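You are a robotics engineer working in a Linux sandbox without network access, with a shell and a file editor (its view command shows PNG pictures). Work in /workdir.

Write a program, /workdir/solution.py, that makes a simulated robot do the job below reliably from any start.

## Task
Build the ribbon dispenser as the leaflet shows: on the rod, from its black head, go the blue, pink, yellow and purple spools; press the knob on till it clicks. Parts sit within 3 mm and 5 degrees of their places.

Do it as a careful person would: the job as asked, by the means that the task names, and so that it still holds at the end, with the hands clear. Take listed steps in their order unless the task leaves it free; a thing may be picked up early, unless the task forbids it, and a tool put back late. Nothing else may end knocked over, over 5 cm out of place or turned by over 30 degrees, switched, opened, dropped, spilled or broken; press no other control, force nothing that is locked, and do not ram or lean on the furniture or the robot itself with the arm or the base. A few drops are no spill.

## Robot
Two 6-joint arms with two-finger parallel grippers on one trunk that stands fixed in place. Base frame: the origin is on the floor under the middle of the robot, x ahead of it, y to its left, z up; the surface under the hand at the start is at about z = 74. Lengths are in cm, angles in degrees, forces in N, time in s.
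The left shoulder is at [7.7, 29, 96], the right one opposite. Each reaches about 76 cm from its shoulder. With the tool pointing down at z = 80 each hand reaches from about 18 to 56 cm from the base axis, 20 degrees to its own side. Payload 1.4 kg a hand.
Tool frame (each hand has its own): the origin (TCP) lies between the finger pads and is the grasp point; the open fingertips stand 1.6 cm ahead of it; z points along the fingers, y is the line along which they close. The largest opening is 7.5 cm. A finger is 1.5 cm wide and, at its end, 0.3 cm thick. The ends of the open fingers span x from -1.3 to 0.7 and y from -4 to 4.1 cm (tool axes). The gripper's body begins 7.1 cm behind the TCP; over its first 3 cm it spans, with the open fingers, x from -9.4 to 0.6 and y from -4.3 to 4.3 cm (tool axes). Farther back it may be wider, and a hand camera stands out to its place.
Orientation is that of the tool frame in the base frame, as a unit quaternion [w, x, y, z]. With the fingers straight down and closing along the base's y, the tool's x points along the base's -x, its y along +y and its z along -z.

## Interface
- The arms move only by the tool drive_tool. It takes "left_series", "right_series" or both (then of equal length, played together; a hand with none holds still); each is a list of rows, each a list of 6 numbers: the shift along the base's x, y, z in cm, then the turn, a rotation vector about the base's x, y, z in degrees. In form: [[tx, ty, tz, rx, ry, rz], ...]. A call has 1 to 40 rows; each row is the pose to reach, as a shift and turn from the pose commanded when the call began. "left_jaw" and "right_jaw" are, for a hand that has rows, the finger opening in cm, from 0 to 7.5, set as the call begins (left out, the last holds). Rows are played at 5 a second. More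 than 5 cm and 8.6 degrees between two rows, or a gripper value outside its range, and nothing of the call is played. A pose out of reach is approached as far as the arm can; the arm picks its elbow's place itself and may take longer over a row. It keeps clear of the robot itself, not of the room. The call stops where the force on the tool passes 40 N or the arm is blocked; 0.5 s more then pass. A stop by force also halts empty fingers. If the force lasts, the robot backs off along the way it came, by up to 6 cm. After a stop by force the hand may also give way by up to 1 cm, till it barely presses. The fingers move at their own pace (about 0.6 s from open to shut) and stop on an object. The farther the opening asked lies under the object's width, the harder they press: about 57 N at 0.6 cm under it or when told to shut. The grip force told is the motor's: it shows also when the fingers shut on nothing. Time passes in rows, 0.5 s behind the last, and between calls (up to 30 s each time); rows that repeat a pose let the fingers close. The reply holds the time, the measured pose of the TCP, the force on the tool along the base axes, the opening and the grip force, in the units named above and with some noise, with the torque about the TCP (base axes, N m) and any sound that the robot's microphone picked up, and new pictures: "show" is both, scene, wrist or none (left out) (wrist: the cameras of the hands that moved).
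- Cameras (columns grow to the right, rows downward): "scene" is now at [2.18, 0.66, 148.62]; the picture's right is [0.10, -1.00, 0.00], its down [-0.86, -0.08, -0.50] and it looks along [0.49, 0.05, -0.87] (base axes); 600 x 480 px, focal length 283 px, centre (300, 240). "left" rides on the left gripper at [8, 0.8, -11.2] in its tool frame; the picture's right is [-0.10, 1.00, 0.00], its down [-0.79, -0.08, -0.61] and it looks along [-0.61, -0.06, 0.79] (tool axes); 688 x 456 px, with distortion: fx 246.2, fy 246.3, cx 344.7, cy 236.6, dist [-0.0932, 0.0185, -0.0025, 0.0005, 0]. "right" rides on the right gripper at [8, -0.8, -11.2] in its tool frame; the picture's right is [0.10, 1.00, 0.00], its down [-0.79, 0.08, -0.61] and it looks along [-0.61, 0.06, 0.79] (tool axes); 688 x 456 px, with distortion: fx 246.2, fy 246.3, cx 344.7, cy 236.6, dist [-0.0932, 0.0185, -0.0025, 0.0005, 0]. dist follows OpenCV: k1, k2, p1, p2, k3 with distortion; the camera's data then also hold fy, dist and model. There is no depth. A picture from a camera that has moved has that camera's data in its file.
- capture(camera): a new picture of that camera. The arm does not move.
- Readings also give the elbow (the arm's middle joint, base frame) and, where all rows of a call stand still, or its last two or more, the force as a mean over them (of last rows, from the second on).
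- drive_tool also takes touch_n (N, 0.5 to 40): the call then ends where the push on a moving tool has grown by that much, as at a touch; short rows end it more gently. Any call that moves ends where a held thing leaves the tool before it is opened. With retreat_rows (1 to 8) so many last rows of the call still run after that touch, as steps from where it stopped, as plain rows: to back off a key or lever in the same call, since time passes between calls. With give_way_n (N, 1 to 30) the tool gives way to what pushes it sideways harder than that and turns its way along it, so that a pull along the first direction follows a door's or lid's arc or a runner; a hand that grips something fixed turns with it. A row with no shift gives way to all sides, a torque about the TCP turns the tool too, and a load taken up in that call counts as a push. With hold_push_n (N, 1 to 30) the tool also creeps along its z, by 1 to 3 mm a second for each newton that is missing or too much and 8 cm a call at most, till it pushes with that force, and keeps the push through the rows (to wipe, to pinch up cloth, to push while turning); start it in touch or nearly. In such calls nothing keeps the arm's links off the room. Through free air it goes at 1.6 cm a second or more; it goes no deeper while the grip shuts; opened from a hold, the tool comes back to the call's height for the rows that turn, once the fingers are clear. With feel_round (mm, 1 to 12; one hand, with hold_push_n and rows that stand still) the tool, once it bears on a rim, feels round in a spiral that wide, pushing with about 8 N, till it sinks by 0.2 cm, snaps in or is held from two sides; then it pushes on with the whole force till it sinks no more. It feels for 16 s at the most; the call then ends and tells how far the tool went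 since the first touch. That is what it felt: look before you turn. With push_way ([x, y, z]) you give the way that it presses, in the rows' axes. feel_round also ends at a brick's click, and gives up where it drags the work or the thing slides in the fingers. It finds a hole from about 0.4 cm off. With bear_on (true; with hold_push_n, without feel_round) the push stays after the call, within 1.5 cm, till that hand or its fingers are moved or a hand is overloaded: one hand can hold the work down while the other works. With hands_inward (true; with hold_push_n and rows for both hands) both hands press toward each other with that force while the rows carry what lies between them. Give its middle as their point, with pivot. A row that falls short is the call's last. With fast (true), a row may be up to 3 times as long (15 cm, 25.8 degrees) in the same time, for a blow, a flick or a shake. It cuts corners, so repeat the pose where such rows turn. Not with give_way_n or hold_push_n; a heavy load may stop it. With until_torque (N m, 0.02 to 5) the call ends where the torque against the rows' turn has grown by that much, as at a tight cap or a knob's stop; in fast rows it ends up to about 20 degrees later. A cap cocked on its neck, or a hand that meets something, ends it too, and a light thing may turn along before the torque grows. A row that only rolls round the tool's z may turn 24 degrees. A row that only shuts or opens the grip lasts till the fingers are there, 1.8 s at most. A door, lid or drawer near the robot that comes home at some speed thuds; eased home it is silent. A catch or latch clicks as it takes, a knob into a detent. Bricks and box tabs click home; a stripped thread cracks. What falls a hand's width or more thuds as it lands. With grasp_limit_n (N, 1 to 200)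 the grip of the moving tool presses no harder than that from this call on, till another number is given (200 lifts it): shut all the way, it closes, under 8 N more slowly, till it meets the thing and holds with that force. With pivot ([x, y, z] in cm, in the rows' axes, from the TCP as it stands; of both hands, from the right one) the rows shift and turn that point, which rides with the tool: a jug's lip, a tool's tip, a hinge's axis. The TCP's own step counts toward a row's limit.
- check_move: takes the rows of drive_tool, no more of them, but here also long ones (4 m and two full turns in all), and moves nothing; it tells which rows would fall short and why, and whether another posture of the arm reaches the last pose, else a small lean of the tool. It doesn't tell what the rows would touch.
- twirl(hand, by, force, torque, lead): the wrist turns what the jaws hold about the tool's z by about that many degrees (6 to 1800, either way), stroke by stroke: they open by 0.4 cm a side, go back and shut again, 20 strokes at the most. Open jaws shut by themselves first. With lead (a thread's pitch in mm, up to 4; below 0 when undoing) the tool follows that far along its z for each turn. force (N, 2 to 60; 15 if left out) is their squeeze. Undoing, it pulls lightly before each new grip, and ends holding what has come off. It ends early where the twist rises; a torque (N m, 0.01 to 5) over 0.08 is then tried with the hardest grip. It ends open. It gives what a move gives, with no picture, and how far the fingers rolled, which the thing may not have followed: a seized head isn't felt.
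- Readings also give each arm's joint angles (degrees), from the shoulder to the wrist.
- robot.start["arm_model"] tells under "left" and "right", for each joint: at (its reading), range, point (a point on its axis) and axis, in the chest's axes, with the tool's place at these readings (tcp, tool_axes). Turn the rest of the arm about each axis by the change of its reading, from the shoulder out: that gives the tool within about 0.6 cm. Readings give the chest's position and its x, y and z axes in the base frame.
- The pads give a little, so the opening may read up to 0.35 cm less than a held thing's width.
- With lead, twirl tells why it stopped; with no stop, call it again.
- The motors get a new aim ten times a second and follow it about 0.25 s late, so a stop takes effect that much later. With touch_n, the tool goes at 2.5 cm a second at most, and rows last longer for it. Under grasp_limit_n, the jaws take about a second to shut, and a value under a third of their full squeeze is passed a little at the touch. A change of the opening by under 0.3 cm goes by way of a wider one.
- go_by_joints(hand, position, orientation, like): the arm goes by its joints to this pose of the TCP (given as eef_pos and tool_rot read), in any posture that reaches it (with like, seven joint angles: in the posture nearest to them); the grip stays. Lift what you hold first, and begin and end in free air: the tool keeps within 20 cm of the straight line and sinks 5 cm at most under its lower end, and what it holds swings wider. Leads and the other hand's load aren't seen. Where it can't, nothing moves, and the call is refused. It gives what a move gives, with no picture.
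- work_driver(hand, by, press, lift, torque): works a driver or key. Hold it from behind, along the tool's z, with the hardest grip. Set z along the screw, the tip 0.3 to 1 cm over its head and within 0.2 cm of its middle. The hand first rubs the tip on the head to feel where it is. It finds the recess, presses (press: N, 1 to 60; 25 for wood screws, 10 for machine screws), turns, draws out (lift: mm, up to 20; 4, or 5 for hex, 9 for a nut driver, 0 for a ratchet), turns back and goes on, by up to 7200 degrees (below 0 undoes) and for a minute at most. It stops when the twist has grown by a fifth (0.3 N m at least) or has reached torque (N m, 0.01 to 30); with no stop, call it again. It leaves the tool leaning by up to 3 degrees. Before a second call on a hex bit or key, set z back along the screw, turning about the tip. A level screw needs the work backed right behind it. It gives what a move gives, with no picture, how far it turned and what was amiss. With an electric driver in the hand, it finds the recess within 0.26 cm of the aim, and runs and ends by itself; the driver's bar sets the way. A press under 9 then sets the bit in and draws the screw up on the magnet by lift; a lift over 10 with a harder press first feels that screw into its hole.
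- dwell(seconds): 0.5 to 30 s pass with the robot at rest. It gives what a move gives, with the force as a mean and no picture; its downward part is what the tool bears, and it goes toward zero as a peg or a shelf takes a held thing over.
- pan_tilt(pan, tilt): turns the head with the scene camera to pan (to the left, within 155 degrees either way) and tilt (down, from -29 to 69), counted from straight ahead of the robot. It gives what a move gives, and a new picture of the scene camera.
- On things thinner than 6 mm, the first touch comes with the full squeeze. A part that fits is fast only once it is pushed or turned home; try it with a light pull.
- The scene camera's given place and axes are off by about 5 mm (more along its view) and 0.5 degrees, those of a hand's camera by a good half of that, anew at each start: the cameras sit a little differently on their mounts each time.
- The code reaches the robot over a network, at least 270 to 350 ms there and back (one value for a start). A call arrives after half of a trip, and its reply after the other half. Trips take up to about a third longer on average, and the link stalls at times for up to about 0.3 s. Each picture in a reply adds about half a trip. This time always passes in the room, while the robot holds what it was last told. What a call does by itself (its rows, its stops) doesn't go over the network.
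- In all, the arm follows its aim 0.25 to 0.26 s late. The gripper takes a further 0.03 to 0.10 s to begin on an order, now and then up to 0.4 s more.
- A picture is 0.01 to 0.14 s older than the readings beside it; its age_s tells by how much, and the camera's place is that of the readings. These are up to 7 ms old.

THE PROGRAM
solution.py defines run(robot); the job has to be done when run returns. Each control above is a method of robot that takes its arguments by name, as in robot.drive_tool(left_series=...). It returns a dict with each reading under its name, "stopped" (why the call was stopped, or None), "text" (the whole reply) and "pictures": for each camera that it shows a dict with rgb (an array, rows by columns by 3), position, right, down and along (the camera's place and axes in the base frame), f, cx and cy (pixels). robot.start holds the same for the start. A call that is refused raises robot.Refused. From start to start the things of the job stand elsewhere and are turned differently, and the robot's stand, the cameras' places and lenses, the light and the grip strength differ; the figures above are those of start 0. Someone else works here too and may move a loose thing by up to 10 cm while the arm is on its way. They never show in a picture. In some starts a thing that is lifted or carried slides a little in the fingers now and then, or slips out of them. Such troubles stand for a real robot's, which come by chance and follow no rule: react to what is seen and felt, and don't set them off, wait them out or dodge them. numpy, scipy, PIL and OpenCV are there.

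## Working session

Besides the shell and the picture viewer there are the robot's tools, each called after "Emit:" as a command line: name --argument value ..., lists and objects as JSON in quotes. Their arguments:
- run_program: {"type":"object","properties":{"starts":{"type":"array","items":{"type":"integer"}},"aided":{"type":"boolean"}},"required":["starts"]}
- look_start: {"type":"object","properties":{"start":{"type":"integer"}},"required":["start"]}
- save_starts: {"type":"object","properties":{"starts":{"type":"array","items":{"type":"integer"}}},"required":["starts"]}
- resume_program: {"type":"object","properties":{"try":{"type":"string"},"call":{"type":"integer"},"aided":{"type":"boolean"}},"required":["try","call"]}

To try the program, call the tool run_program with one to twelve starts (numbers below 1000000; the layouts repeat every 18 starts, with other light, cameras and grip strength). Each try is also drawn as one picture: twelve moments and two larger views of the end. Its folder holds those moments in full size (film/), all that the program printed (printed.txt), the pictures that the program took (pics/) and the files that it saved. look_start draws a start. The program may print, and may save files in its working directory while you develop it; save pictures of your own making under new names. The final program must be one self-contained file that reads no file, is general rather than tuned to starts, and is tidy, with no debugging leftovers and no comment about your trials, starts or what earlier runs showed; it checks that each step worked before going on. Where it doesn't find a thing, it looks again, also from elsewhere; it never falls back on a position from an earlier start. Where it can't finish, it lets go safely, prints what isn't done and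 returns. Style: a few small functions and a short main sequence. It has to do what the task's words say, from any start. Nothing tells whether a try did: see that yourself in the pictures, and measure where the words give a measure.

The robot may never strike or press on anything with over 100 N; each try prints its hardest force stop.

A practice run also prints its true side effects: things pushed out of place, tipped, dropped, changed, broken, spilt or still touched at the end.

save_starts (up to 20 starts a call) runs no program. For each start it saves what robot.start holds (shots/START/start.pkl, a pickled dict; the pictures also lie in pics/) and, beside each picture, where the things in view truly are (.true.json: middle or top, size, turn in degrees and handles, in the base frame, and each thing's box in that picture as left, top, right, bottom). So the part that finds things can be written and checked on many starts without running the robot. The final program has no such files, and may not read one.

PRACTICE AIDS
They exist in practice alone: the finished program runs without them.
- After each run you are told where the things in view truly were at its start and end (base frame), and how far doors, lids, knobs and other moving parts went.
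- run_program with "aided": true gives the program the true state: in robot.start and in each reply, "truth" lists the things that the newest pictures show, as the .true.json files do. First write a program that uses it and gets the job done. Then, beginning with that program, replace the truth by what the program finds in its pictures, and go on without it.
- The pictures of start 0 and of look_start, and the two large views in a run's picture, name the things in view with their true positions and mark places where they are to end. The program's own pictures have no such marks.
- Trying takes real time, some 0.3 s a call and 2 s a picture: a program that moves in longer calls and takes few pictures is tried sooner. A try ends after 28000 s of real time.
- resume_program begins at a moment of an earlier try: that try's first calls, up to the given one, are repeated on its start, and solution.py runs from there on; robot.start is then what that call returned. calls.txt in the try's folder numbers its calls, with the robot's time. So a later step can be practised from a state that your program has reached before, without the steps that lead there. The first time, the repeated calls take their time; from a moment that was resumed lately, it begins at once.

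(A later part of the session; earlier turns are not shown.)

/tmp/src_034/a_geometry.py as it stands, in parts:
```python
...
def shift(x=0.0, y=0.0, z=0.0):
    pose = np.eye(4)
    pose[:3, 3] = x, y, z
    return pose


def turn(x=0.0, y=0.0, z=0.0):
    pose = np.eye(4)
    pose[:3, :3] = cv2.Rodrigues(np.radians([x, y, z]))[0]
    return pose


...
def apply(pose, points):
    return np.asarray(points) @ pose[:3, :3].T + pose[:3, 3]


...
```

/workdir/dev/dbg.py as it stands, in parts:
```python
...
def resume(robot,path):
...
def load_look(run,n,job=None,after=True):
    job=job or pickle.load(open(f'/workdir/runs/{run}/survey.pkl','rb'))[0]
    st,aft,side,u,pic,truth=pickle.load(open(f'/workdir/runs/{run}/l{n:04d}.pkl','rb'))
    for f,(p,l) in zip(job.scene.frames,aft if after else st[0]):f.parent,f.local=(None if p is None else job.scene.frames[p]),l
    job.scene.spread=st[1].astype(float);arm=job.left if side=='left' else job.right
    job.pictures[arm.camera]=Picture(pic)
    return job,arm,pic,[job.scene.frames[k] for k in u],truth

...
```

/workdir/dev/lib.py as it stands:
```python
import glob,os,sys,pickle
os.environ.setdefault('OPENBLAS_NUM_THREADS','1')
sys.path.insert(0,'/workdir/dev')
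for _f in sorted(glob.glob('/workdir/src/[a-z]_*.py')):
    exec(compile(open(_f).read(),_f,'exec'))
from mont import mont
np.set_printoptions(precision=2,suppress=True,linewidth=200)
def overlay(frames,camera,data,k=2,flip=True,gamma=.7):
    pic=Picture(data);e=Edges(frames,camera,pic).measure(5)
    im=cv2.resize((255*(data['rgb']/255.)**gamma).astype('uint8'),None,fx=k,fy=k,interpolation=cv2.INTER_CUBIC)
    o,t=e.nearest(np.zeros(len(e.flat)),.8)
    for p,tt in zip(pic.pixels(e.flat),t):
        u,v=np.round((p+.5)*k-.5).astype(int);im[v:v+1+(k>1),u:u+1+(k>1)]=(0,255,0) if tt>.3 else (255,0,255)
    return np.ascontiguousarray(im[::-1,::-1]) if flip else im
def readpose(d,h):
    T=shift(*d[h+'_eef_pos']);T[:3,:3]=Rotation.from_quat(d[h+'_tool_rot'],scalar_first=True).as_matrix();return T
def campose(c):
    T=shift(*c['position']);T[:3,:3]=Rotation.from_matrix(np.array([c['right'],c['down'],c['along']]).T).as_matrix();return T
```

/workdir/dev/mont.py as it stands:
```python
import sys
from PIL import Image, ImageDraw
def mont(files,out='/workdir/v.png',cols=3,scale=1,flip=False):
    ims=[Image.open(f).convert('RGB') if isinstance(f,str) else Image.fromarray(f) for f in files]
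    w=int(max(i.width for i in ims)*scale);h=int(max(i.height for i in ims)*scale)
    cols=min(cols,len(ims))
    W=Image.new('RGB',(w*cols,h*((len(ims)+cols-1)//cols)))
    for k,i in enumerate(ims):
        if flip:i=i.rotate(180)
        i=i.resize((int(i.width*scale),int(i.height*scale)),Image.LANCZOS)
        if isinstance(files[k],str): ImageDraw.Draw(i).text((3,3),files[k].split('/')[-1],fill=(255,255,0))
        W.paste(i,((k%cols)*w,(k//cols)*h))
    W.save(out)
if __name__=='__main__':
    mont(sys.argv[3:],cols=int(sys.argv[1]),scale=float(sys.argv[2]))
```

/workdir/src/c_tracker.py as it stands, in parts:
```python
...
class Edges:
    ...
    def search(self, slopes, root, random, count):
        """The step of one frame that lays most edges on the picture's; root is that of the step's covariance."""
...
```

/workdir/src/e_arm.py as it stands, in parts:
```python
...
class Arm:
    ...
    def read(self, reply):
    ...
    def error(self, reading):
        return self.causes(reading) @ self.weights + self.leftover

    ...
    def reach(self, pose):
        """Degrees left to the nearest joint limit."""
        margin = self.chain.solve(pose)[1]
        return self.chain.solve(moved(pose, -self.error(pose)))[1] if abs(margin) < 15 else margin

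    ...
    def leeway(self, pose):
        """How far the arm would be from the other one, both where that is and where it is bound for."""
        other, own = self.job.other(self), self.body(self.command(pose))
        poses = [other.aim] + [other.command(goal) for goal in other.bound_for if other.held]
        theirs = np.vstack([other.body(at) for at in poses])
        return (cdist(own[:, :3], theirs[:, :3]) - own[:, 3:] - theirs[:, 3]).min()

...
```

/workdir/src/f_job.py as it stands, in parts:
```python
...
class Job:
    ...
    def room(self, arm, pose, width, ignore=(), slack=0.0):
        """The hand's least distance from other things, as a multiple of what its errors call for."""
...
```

```bash
cd /workdir; dev/lg 038_start2 586 624 | cut -c1-130; dev/lg 038_start32 396 410 | cut -c1-130; dev/lg 038_start32 234 244 | cut -c1-250
```

```text
 [395] look r [.08 -.16 -.03 .07 -.01 .1] boar 69/.64 base 23/.20 pink 17/.76
 [396] r drive 10 t1241 lag [-.03 -.04 0 .05 .19 -.18] w6.80 [1 1 0]
 [397] r grip 2 t1242 lag [.09 -.02 -.02 .14 -.15 .03] w5.08 [0 0 1]
 [398] r drive 10 t1245 lag [-.03 -.1 0 -.05 -.07 -.09] w5.08 [1 1 4]
 [399] r drive 10 t1248 lag [-.03 -.08 .02 -.23 .1 .08] w5.08 [1 1 1]
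 [400] r drive 10 t1251 lag [-.01 -.09 .02 -.16 .08 .09] w5.08 [1 0 2]
 [401] r grip 2 t1252 lag [.06 -.01 .04 -.04 -.02 .07] w6.38 [-1 0 1]
 [402] r drive 10 t1255 lag [.04 -.02 -.25 -.07 .21 .36] w6.38 [0 0 -1]
watch right 
 [403] r drive 33 t1263 lag [-.12 -.02 .09 .17 .41 .17] w1.92 [0 0 0]
 [404] look r [-.12 .09 .01 .38 -.09 -.09] boar 262/.83 base 154/.36 base 154/.36 upri 51/.78 upri 46/.80
space_spools: the pink spool is not seen in its place
recover 
 [405] l grip 2 t1266 lag [.03 -.39 .02 .17 -.89 .23] w1.51 [-1 0 -1]
 [406] l drive 2 t1267 lag [.04 -.4 .02 .18 -.88 .23] w1.51 [0 -1 -1]
 [407] r grip 2 t1269 lag [-.15 .04 .03 .22 .4 -.06] w2.93 [0 0 0]
 [408] r drive 2 t1270 lag [-.16 .11 .05 .23 .05 -.12] w2.93 [-2 -1 0]
 [409] r drive 32 t1278 lag [.13 -.08 -.05 -.61 .12 -.38] w2.93 [1 0 0]
space_spools 
watch right 
 [410] r drive 32 t1285 lag [-.15 .02 .04 .14 .19 .24] w.63 [-1 -1 1]
 [411] look r [.05 -.05 .01 .03 .17 -.1] boar 265/.85 base 155/.50 base 155/.50 upri 53/.79 upri 46/.82
GAUGE [4.08, 2.16, -2.34, -4.3] False6.1 bl4.1 pi1.3 ye-1.5 pu-4.3 l rod.4 knob-7.5 base.0
pick yellow spool 
 [412] r drive 33 t1295 lag [-.06 -.09 .05 -.56 -.13 -.44] w6.79 [0 0 0]
 [413] look r [.06 .07 .01 -.26 .17 .11] boar 116/.72 base 60/.52 yell 20/.13
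 [414] r drive 17 t1301 lag [.03 -.02 .04 .12 0 -.09] w6.79 [1 1 0]
 [415] look r [.02 -.02 -.07 -.17 .09 .04] boar 83/.62 base 62/.61 yell 0/.00
 [416] r grip 2 t1304 lag [-.02 0 .01 .04 .16 -.01] w5.10 [0 0 0]
 [417] r drive 11 t1307 lag [-.1 -.27 -.02 -.83 .12 -.18] w5.10 [-2 -2 2]
 [418] r drive 10 t1310 lag [-.1 -.27 -.02 -.66 -.02 -.09] w5.10 [0 -2 4]
 [419] r drive 10 t1313 lag [-.07 -.29 -.02 -.58 .1 -.24] w5.10 [-3 -2 1]
 [420] r grip 2 t1314 lag [.01 -.07 -.02 -.09 -.11 .07] w6.38 [0 0 0]
 [421] r drive 10 t1317 lag [.13 .12 -.26 .11 -.1 .32] w6.38 [1 1 0]
watch right 
 [422] r drive 33 t1325 lag [-.05 .17 .11 -.12 -.33 .19] w.52 [0 0 1]
 [423] look r [-.14 -.01 .06 .49 -.45 -.02] boar 266/.85 base 155/.41 base 155/.41 upri 46/.73 upri 50/.80
space_spools: the pink spool is not seen in its place
recover 
set_rod rod
pick rod 
 [256] r drive 45 t891 lag [.18 -.17 .07 -.67 -.17 -.2] w.59 [1 0 0]
 [257] l drive 26 t897 lag [-.12 .21 -.09 .22 -.17 -.34] w3.95 [-2 -1 0]
 [258] look l [.32 -.02 0 -.62 -.98 .11] boar 218/.66 base 0/.00 rod 152/.59
 [259] l drive 17 t902 lag [-.05 .08 -.07 -.1 .08 -.09] w3.95 [1 0 -1]
 [260] look l [.03 -.2 -.09 .2 -.09 -.08] boar 181/.62 base 0/.00 rod 114/.66
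 [261] l drive 10 t906 lag [.05 .07 -.02 -.06 .02 -.09] w3.95 [1 -1 -1]
 [262] l grip 2 t907 lag [0 .02 -.02 -.04 .01 -.05] w2.27 [1 0 0]
 [263] l drive 28 t914 lag [0 .15 -.13 .65 -.05 -.31] w2.27 [0 0 0]
 [264] look l [-.11 .03 .22 -.14 .06 .07] boar 139/.69 base 6/.68 rod 107/.55
 inhand rod [0 .04 -.02 .25 2.63 -.05] 
watch right 
set_rod: the right hand has no place to look from
recover 
 [141] r drive 10 t519 lag [-.18 .02 .02 -.2 .16 -.02] w6.75 [0 0 1]
 [142] r grip 2 t521 lag [-.11 .01 .04 -.06 .1 .14] w5.08 [0 0 0]
 [143] r drive 36 t530 lag [.17 -.1 .05 -.44 -.24 .42] w5.08 [0 0 0]
 [144] look r [-1.24 .01 .1 -.01 -1.25 .12] boar 112/.69 base 188/.56 yell 55/.73
 inhand yellow spool [.07 -.01 -.05 -.08 .2 .11] 
 [145] drive_tool ['right hand out of reach, approached as far as the arm can: row 3 (row 3: joint 4 at its end (1 is at the shoulder); short by .4 cm and .0 degrees)']
 [146] drive_tool ['right hand out of reach, approached as far as the arm can: row 1 (row 1: joint 4 at its end (1 is at the shoulder); short by .9 cm and 1.0 degrees)']
 [147] drive_tool ['right hand out of reach, approached as far as the arm can: row 1 (row 1: joint 4 at its end (1 is at the shoulder); short by 1.1 cm and 1.0 degrees)']
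 [148] drive_tool ['right hand out of reach, approached as far as the arm can: row 1 (row 1: joint 4 at its end (1 is at the shoulder); short by 1.0 cm and 1.0 degrees)']
 [148] r drive 14 t536 lag [-.46 -.12 .81 -.62 -1.27 -.3] w5.08 [0 0 2]
set_spool: the right arm was stopped
```

```bash
cd /workdir; dev/q 038_start2 572 586; python dev/mont.py 2 0.7 runs/038_start2/o039[01]_right.jpg runs/038_start2/o0404_right.jpg runs/038_start32/o0144_right.jpg runs/038_start32/o0140_right.jpg
```

```text
 [387] look l [-.03 .03 0 -.04 -.05 -.08] boar 147/.73 base 97/.49 base 97/.49 hand 149/.51
 miss handle [-.16 -.01 -.09 -.22 .96 -.1]
STEP 11 set_handle True call 387 t1204 cpu171 peg-6.13 peg6.11 bl4.07 pi1.40 ye-1.51 pu-4.34 ro6.66 kn-7.42 ha.01 | False6.1 bl4.1 pi1.
space_spools 
 [391] look r [-.08 .11 -.04 .73 -.41 0] boar 266/.81 base 172/.52 base 172/.52 upri 50/.79 upri 44/.61
GAUGE [4.04, 1.46, -1.42, -4.22] False6.1 bl4.1 pi1.4 ye-1.5 pu-4.3 l rod.4 andle.0 knob-7.6 base.0
pick pink spool 
 [393] look r [.07 .07 .07 -.44 .45 .01] boar 117/.68 base 10/.13 pink 38/.47
 [395] look r [.08 -.16 -.03 .07 -.01 .1] boar 69/.64 base 23/.20 pink 17/.76
```

View /workdir/v.png

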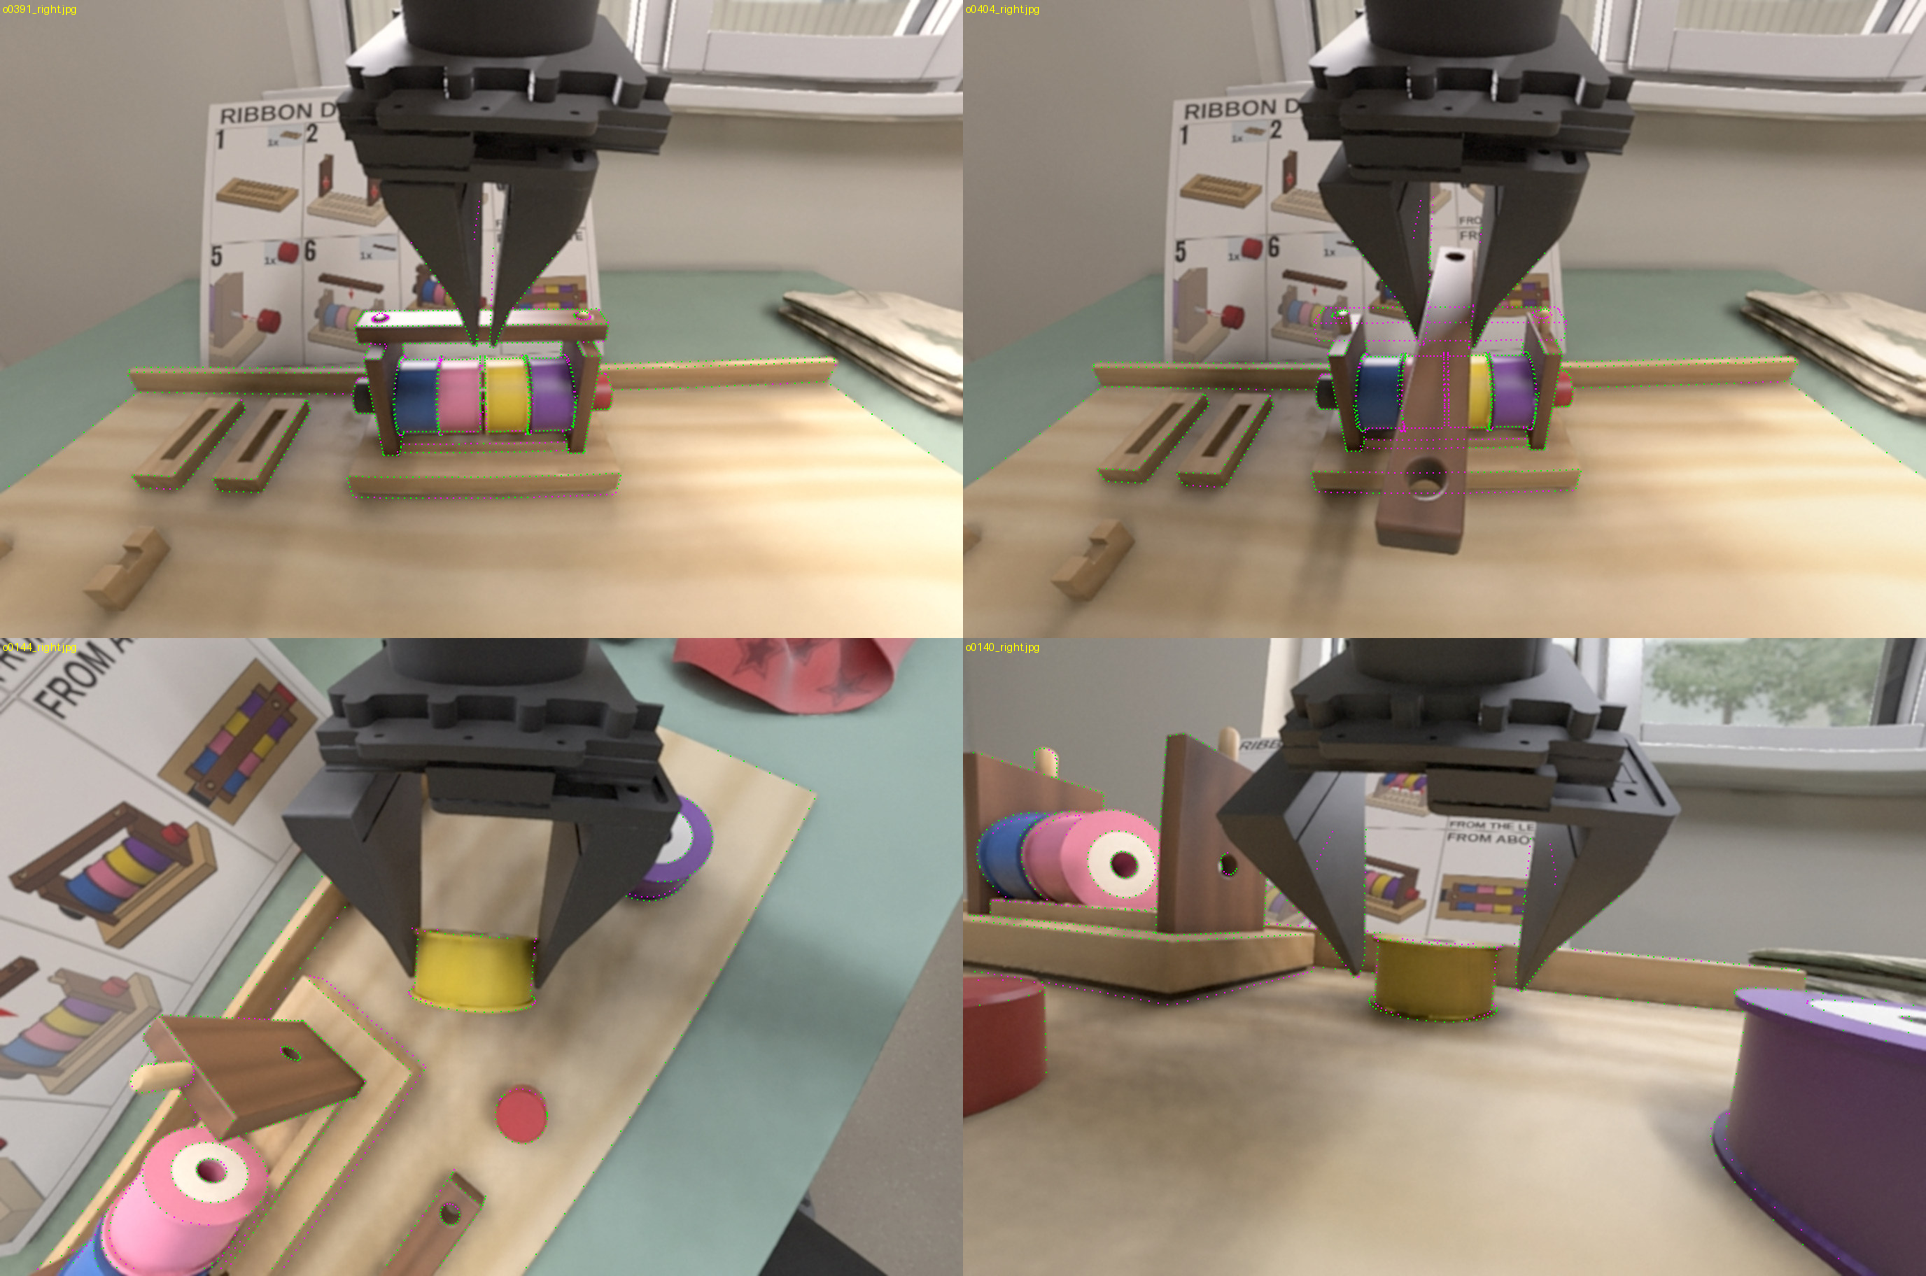

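```bash
cd /workdir; cat > dev/t5.py <<'E'
import sys;sys.path.insert(0,'/workdir/dev')
from dbg import *
import dbg
job=resume(None,'runs/038_start32/tr264.pkl')
print(job.elbow_room,job.least_room,job.base.place,job.right.error(job.right.aim),job.right.leftover)
places=apply(job.base.pose,[(-2.6, SLOT_Y, AXIS_Z), (-0.5, 10, 5.7), (-0.5, 14, 5.7)]);arm=job.right
for yaw,dip in ((30,58),(0,22)):
  R=[]
  for turned, dipped, farther, (below, aside) in itertools.product(range(-45, 46, 15), (-24,-12, 0, 12, 24), (0, 3, 6, 10, 16), ((14, 0), (26, 0), (8, 28), (8, -28))):
    view = turn(z=yaw + turned) @ turn(y=90 + dip + dipped) @ turn(z=90)
    camera = shift(*np.mean(places, 0)) @ view @ shift(z=-21 - farther) @ turn(-below) @ turn(y=aside)
    p=camera @ inv(arm.camera.local)
    if p[2,2]<-.3 and arm.reach(p)>.5:R.append((round(job.room(arm,p,.6),1),round(arm.leeway(p),1),turned,dipped,farther,below,aside))
  print(len(R));print(np.array(sorted(R)[::-1][:4]))
print([b[:3,3] for b in job.left.bound_for],job.left.tool.place)
E
python dev/t5.py
```

```text
2.8 0.3 [55.17  5.17 74.6 ] [-0.46 -0.96  0.45 -2.79 -4.09  0.65] [ 0.08  0.03 -0.07  0.02  0.01 -0.32]
53
[[  4.   13.2  45.  -24.   16.    8.  -28. ]
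 [  4.   12.4  30.  -24.   16.    8.  -28. ]
 [  4.   12.1   0.  -24.   16.    8.  -28. ]
 [  4.   12.   15.  -24.   16.    8.  -28. ]]
248
[[ 11.6  16.6  30.  -12.   16.    8.  -28. ]
 [ 11.3  10.7  15.  -12.   10.   26.    0. ]
 [ 11.1  15.6  30.  -12.   16.    8.   28. ]
 [ 10.8  15.3  30.  -12.   16.   14.    0. ]]
[array([55.14, 13.77, 80.42])] [55.09 29.44 80.51]
```

```bash
cd /workdir; for s in 2 3 32 6 11 17; do echo -n "$s: "; dev/lg 038_start$s | grep -E "inhand|slipped" | python -c "
import sys,re,numpy as np
for l in sys.stdin:
    if 'slipped' in l:print('DROP',end=' ');continue
    v=np.array(re.search(r'\[(.*?)\]',l)[1].split(),float);a,b=np.linalg.norm(v[:3]),np.linalg.norm(v[3:])
    print(l.split()[1][:2]+('(%.1f,%.0f)'%(a,b) if a>.35 or b>4 else ''),end=' ')
print()"; done; dev/q 038_start3 56 140 | grep -v "look r" | cut -c1-110
```

```text
2: up up up up bl bl pi DROP pi ye ye pu pu ro(0.4,3) ro ro kn kn ha ha 
3: up up up up up up(0.3,4) up(0.3,5) up up bl bl pi pi ye ye pu pu ro ro ro kn kn ha ha 
32: up up up(0.4,1) up bl(0.4,2) bl pi(0.4,1) pi ye ye ye pu DROP pu(0.4,2) ro ro ro ro ro(0.4,3) ro ro ro ro ro ro ro 
6: up up up up bl bl pi pi ye ye pu pu ro ro ro kn(0.4,3) kn ha ha 
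11: up up up up DROP bl bl(0.4,0) pi pi ye ye pu pu ro ro ro kn(0.4,3) kn ha ha 
17: up up up up DROP DROP bl bl pi pi DROP ye ye pu DROP pu pu ro ro ro kn kn ha ha 
 ends upright .0 -> 23.0 
 [14] look l [-.13 .12 -.12 .2 0 -.25] boar 220/.73 base 336/.86 upri 87/.51
 [16] look l [-.03 -.18 -.04 .06 .03 -.16] boar 230/.74 base 314/.86 upri 66/.53
 [20] look l [.22 .14 -.14 .11 -.02 .02] boar 225/.73 base 274/.86 upri 58/.63
 inhand upright [-.13 .06 -.09 -.61 -.6 -.32] 
 inhand upright [-.04 0 -.11 -.47 .63 -1.42] 
 [24] look l [-.07 -.12 -.02 .06 .07 .02] boar 207/.75 base 304/.85 upri 47/.53
 miss uprigh [.7 2.23 .14 -.31 .69 1.69]
 [27] look l [.5 1.93 .08 -.16 -.12 1.33] boar 208/.74 base 288/.86 upri 51/.60
 miss uprigh [-.84 -.4 -.13 3.57 4.13 -3.32]
 [30] look l [.01 0 .01 -.04 -.06 .13] boar 204/.76 base 279/.87 upri 48/.56
 miss uprigh [-.37 -.24 -.13 -.31 .89 -.14]
 [33] look l [.02 -.02 -.11 .09 .04 -.04] boar 206/.75 base 282/.87 upri 46/.60
 miss uprigh [-.09 -.22 .23 -.35 .14 .18]
 [36] look l [-.02 .02 .12 .05 .01 .01] boar 206/.75 base 290/.84 upri 45/.55
 miss uprigh [-.37 -.55 -.27 -.99 .65 -.38]
 [39] look l [.06 .02 0 -.14 -.12 .09] boar 208/.74 base 293/.82 upri 46/.53
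 miss uprigh [-.37 -.51 -.18 -.87 .61 -.96]
 [42] look l [.01 .01 .01 -.01 -.05 .03] boar 206/.75 base 295/.82 upri 47/.53
 miss uprigh [-.37 -.5 -.18 -.85 .58 -.82]
 [45] look l [.05 .09 .01 .07 .09 .19] boar 206/.75 base 293/.83 upri 46/.56
 miss uprigh [-.36 -.5 -.19 -.82 .7 -.81]
 miss uprigh [-.17 -.26 -.54 -.25 .3 -1.13]
 miss uprigh [-.17 -.27 -.59 -.31 .32 -1.09]
 miss uprigh [-.18 -.27 -.58 -.36 .39 -1.06]
 miss uprigh [-.2 -.3 -.57 -.49 .48 -.96]
 miss uprigh [-.2 -.3 -.67 -.49 .48 -.96]
set_upright: the upright is not where it should be
set_upright upright
pick upright 
 [68] look l [-.14 -.1 .02 0 -.06 -.23] boar 220/.75 base 292/.84 upri 53/.46
 inhand upright [-.14 .03 -.16 .21 2.67 .07] 
 inhand upright [0 0 0 0 0 0] SLIDE [.66 0 .68 .16 .82 -.14]
set_upright: the upright has slid in the fingers
```

```bash
cd /workdir; sed -n '103,104p' runs/038_start17/calls.txt | cut -c1-400; ls runs/038_start17 | grep -vE "^[los][0-9]" | tr '\n' ' '; ls runs/038_start17/film; dev/lg 038_start17 168 180 | cut -c1-140;  dev/lg 038_start17 202 212 | cut -c1-140; dev/lg 038_start3 62 76 | cut -c1-140
```

```text
103 365.8 s drive_tool
104 369.2 s drive_tool
calls.txt film film.png log.txt pics printed.txt solution.py step0.pkl step1.pkl step10.pkl step11.pkl step12.pkl step2.pkl step3.pkl step4.pkl step5.pkl step6.pkl step7.pkl step8.pkl step9.pkl tr104.pkl tr125.pkl tr200.pkl tr259.pkl tr441.pkl 00_0s.png
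01_55s.png
02_112s.png
03_168s.png
04_248s.png
05_369s.png
06_565s.png
07_754s.png
08_966s.png
09_1140s.png
10_1342s.png
11_1542s.png
regrip blue spool 
pick blue spool 
 [97] l drive 37 t349 lag [-.08 -.08 .12 .24 .49 .1] w2.21 [1 0 0]
 [98] r drive 25 t355 lag [.07 -.01 .09 -.12 .24 .48] w6.78 [-1 0 1]
 [99] look r [.1 .34 .11 .74 -.25 .38] boar 109/.79 base 21/.72 blue 166/.82
 [100] r drive 17 t360 lag [-.03 .04 -.04 .07 .25 .38] w6.78 [0 0 0]
 [101] look r [.11 -.24 .06 -.03 -.18 -.23] boar 35/.53 base 3/.51 blue 46/.71
 [102] r drive 10 t364 lag [.07 .05 .03 -.03 -.17 -.22] w6.78 [-2 -1 0]
 [103] r grip 2 t366 lag [0 -.02 -.02 -.12 -.07 -.16] w5.07 [0 0 0]
 [104] drive_tool ['stopped in row 9 (right hand): the held thing left the tool; the commanded pose is now the measured one']
 [104] r drive 40 t369 lag [1.47 -.22 2.42 44 -68.32 -93.43] w.00 [1 0 0]
set_spool: the blue spool slipped out of the fingers
recover 
pick blue spool 
 [118] l drive 50 t442 lag [-.03 -.02 .17 .61 .59 .03] w.62 [0 0 0]
 [119] r drive 34 t450 lag [.04 .11 .19 -.16 -.12 -.23] w6.80 [0 0 1]
 [120] look r [-.04 .08 -.09 .21 -.13 .12] boar 104/.79 base 8/.43 blue 163/.82
 [121] r drive 17 t455 lag [.09 -.06 .03 -.15 -.27 -.56] w6.80 [1 1 0]
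 [122] look r [.01 -.01 0 -.03 -.01 .12] boar 30/.60 base 0/.00 blue 63/.76
 [123] r drive 10 t458 lag [.02 .09 .03 -.08 -.44 .04] w6.80 [-1 -1 -1]
 [124] r grip 2 t460 lag [.02 -.03 .01 0 -.25 -.08] w5.07 [0 0 0]
 [125] drive_tool ['stopped in row 12 (right hand): the held thing left the tool; the commanded pose is now the measured one']
 [125] r drive 40 t464 lag [1.54 .11 2.01 36.77 -68.8 -90.4] w.00 [1 0 -1]
set_spool: the blue spool slipped out of the fingers
 [18] l grip 2 t102 lag [-.06 -.05 -.08 -.03 .17 -.08] w.90 [0 0 0]
 [19] l drive 26 t108 lag [-.22 0 .02 .04 .49 -.38] w.90 [0 0 0]
 [20] look l [.22 .14 -.14 .11 -.02 .02] boar 225/.73 base 274/.86 upri 58/.63
 inhand upright [-.13 .06 -.09 -.61 -.6 -.32] 
watch right 
 [21] r drive 27 t118 lag [-.05 -.1 .07 -.38 -.25 .05] w.50 [0 0 1]
 [22] look r [-.11 -.12 -.04 -.08 .31 -.09] boar 182/.68 base 219/.72 base 219/.72 upri 99/.62
 inhand upright [-.04 0 -.11 -.47 .63 -1.42] 
 [23] l drive 11 t122 lag [-.07 -.01 -.08 .24 .25 -.09] w.90 [0 -1 -1]
 [24] look l [-.07 -.12 -.02 .06 .07 .02] boar 207/.75 base 304/.85 upri 47/.53
 [25] look r [0 .02 -.01 -.12 .01 -.01] boar 180/.69 base 171/.67 left 0/.00 upri 94/.33
 miss uprigh [.7 2.23 .14 -.31 .69 1.69]
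 [26] l drive 14 t128 lag [-.07 -1.18 .05 -3.35 .08 -.16] w.90 [0 -2 1]
 [27] look l [.5 1.93 .08 -.16 -.12 1.33] boar 208/.74 base 288/.86 upri 51/.60
 [28] look r [0 0 -.01 .03 -.09 .04] boar 181/.68 base 216/.68 left 0/.00 upri 98/.47
```

```bash
cd /workdir; cat > dev/t6.py <<'E'
import sys;sys.path.insert(0,'/workdir/dev')
from dbg import *
import dbg,glob,re,os
job=resume(None,'runs/037_start29/step0.pkl')
for d in sorted(sum([glob.glob(f'runs/{a}*/log.txt') for a in sys.argv[1:]],[])):
    run=d.split('/')[1];L=open(d).read().splitlines();out=[]
    for i,l in enumerate(L):
        if 'grip 2' in l and re.search(r' w5\.[01]',l):
            ns=[]
            for m in L[i+1:i+14]:
                if 'slipped' in m:out.append('SLIP');break
                if 'grip 2' in m:break
                if ' look ' in m:ns.append(int(re.search(r'\[(\d+)\]',m)[1]))
            s=''
            for n in ns[:2]:
                _,arm,pic,u,truth=load_look(run,n,job)
                if not u or u[0].parent is not arm.tool:break
                p=u[0];ax=p.local[:3,2]*np.sign(p.local[2,2])
                if ax[2]<.5:break
                c=p.local[:3,3]-(0,0,.9);s+=(p.name[:2] if not s else '')+'(%.2f %.2f)'%(c@np.array([-ax[2],0,ax[0]]),c@ax)
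            if s:out.append(s)
    if out:print(run,*out)
E
python dev/t6.py 026 027_start1 034 038 2>&1 | sed 's/0\././g' | cut -c1-330
```

```text
026_start10 bl(-.06 -.09)(-.08 -.10) pi(.41 -.05)(.43 -.05) ye(-.22 -.10)(-.23 -.09) pu(-.11 -.02)(-.11 -.02)
026_start5 bl(-.25 -.16)(-.26 -.16) pi(.47 .01)(.49 .00) ye(-.26 -.11)(-.28 -.13) pu(-.11 -.04)(-.12 -.04)
026_start7 bl(.02 .06)(.01 .05) pi(.30 -.05)(.33 -.05) ye(-.24 -.09)(-.22 -.05) pu(.03 -.14)(.02 -.13)
027_start1 bl(-.24 -.05)(-.25 -.05) pi(-.04 -.06)(-.04 -.06) ye(-.24 -.07)(-.24 -.07) pu(.01 -.00)(.01 -.01)
027_start13 bl(-.07 -.14)(-.08 -.14) pi(.41 -.02)(.43 -.01) ye(-.25 -.13)(-.28 -.14)
034_start1 bl(-.09 -.00)(-.11 -.00) pi(-.13 -.11)(-.15 -.11) ye(-.21 .06)(-.21 .06)
034_start13 bl(-.02 -.17)(-.03 -.18) pi(.32 .05)(.35 .06) ye(-.40 -.07)(-.41 -.08) pu(-.02 -.06)(-.02 -.06)
034_start2 SLIP bl(-.07 .08)(-.08 .08) pi(-.20 -.04)(-.23 -.06) SLIP ye(.34 -.04)(.36 -.04) SLIP pu(-.12 .06)(-.12 .05)
038_start11 SLIP bl(-.20 -.01)(-.22 -.02) pi(.26 .04)(.28 .04) ye(-.20 .11)(-.21 .10) pu(-.10 .01)(-.12 .01)
038_start17 SLIP SLIP bl(-.12 -.09)(-.13 -.11) pi(-.24 -.15)(-.25 -.15) SLIP ye(-.12 -.21)(-.12 -.19) pu(-.05 -.00)(-.04 .00) SLIP pu(-.15 .08)(-.16 .07)
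038_start2 bl(-.17 .03)(-.17 .03) pi(-.22 -.05)(-.22 -.05) SLIP ye(.32 -.01)(.33 -.01) pu(-.17 -.08)(-.18 -.09)
038_start3 bl(-.03 -.15)(-.05 -.15) pi(-.11 -.05)(-.15 -.03) ye(-.15 -.04)(-.16 -.03) pu(-.00 .06)(-.00 .06)
038_start32 bl(-.36 -.15)(-.37 -.16) pi(.33 .04)(.36 .04) ye(-.07 -.05) pu(-.02 -.00)(-.01 -.00) SLIP pu(.23 .75)(.23 .75)
038_start6 bl(-.19 -.16)(-.21 -.17) pi(-.16 .05)(-.19 .05) ye(-.14 -.01)(-.20 -.02) pu(-.06 -.02)(-.05 -.02)
```

```bash
cd /workdir; cat > solution.py <<'E'
import numpy as np,cv2
def run(robot):
    n=[0]
    def pic(r,tag):
        p=robot.capture(camera='right')['pictures']['right']['rgb'];cv2.imwrite(f'e{n[0]}.png',p[::-1,::-1,::-1][150:330,230:460]);n[0]+=1
        print(tag,r['time'],r['right_width'],r['right_gripper_force'],r['stopped'])
    pic(robot.start,'start')
    pic(robot.dwell(seconds=6),'dwell')
    for k in range(6):
        pic(robot.drive_tool(right_series=[[0,0,z,0,0,0] for z in (0.5,1,1.5,2,2)]),'up')
E
```

```text
(no output)
```

Emit:
resume_program --try "038_start17" --call 103

```text
start 17: the program ran to its end; ended at 388 s after 15 calls; force stops 0; side effects: none; picture: runs/039_start17/film.png
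truly, at the start (base frame, cm): dispenser upright middle [45.0, 26.5, 80.0], turned -90.0 degrees; dispenser upright middle [45.0, 32.5, 80.0], turned -90.0 degrees; blue ribbon spool middle [46.0, -15.0, 75.9], turned -90.0 degrees; pink ribbon spool middle [37.5, -6.0, 75.9], turned -90.0 degrees; yellow ribbon spool middle [46.0, -6.0, 75.9], turned -90.0 degrees; purple ribbon spool middle [37.5, -15.0, 75.9], turned -90.0 degrees; steel spool rod middle [35.7, 33.2, 76.6], turned 0.0 degrees; dispenser handle middle [35.5, 12.0, 75.2], turned -90.0 degrees; red rod knob middle [35.5, 0.0, 75.5], turned -90.0 degrees; ribbon project board middle [41.5, 10.0, 75.5], turned -90.0 degrees; dispenser base middle [45.0, 10.0, 76.1], turned -90.0 degrees; red napkin middle [36.4, -39.5, 75.7], its own corners [[43.0, -29.7, 74.5], [38.7, -36.4, 74.0], [28.8, -49.0, 74.1], [40.9, -38.3, 77.8]], 28% lying open; dispenser leaflet middle [70.2, 3.4, 87.3], turned -98.0 degrees; folded cream t-shirt middle [57.3, -39.3, 77.1], turned -89.0 degrees; folded cream t-shirt middle [56.7, -38.7, 75.0], turned -91.0 degrees
truly, at the end (base frame, cm): dispenser upright middle [45.0, 3.9, 80.6], turned -90.0 degrees; dispenser upright middle [45.0, 16.1, 80.6], turned -90.0 degrees; blue ribbon spool middle [45.9, -14.9, 75.9], turned -87.0 degrees; pink ribbon spool middle [37.5, -6.0, 75.9], turned -90.0 degrees; yellow ribbon spool middle [46.0, -6.0, 75.9], turned -90.0 degrees; purple ribbon spool middle [37.5, -15.0, 75.9], turned -90.0 degrees; steel spool rod middle [35.7, 33.1, 76.6], turned 0.0 degrees; dispenser handle middle [35.5, 12.0, 75.2], turned -90.0 degrees; red rod knob middle [35.5, 0.0, 75.5], turned -90.0 degrees; dispenser base middle [45.0, 10.0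, 76.1], turned -90.0 degrees; red napkin middle [36.4, -39.5, 75.7], its own corners [[43.0, -29.7, 74.5], [38.7, -36.4, 74.0], [28.8, -49.0, 74.1], [40.9, -38.3, 77.8]], 28% lying open; ribbon project board middle [41.5, 10.0, 75.5], turned -90.0 degrees; folded cream t-shirt middle [57.3, -39.3, 77.1], turned -89.0 degrees; folded cream t-shirt middle [56.7, -38.7, 75.0], turned -91.0 degrees; dispenser leaflet middle [70.2, 3.4, 87.3], turned -98.0 degrees
start 365.8 5.07 52.8 None
dwell 373.0 5.07 53.3 None
up 375.3 5.07 52.5 None
up 377.8 0.0 33.1 stopped in row 5 (right hand): the held thing left the tool; the commanded pose is now the measured one
up 380.1 0.0 33.1 None
up 382.4 0.0 32.7 None
up 384.6 0.0 33.0 None
up 386.9 0.0 32.9 None
```

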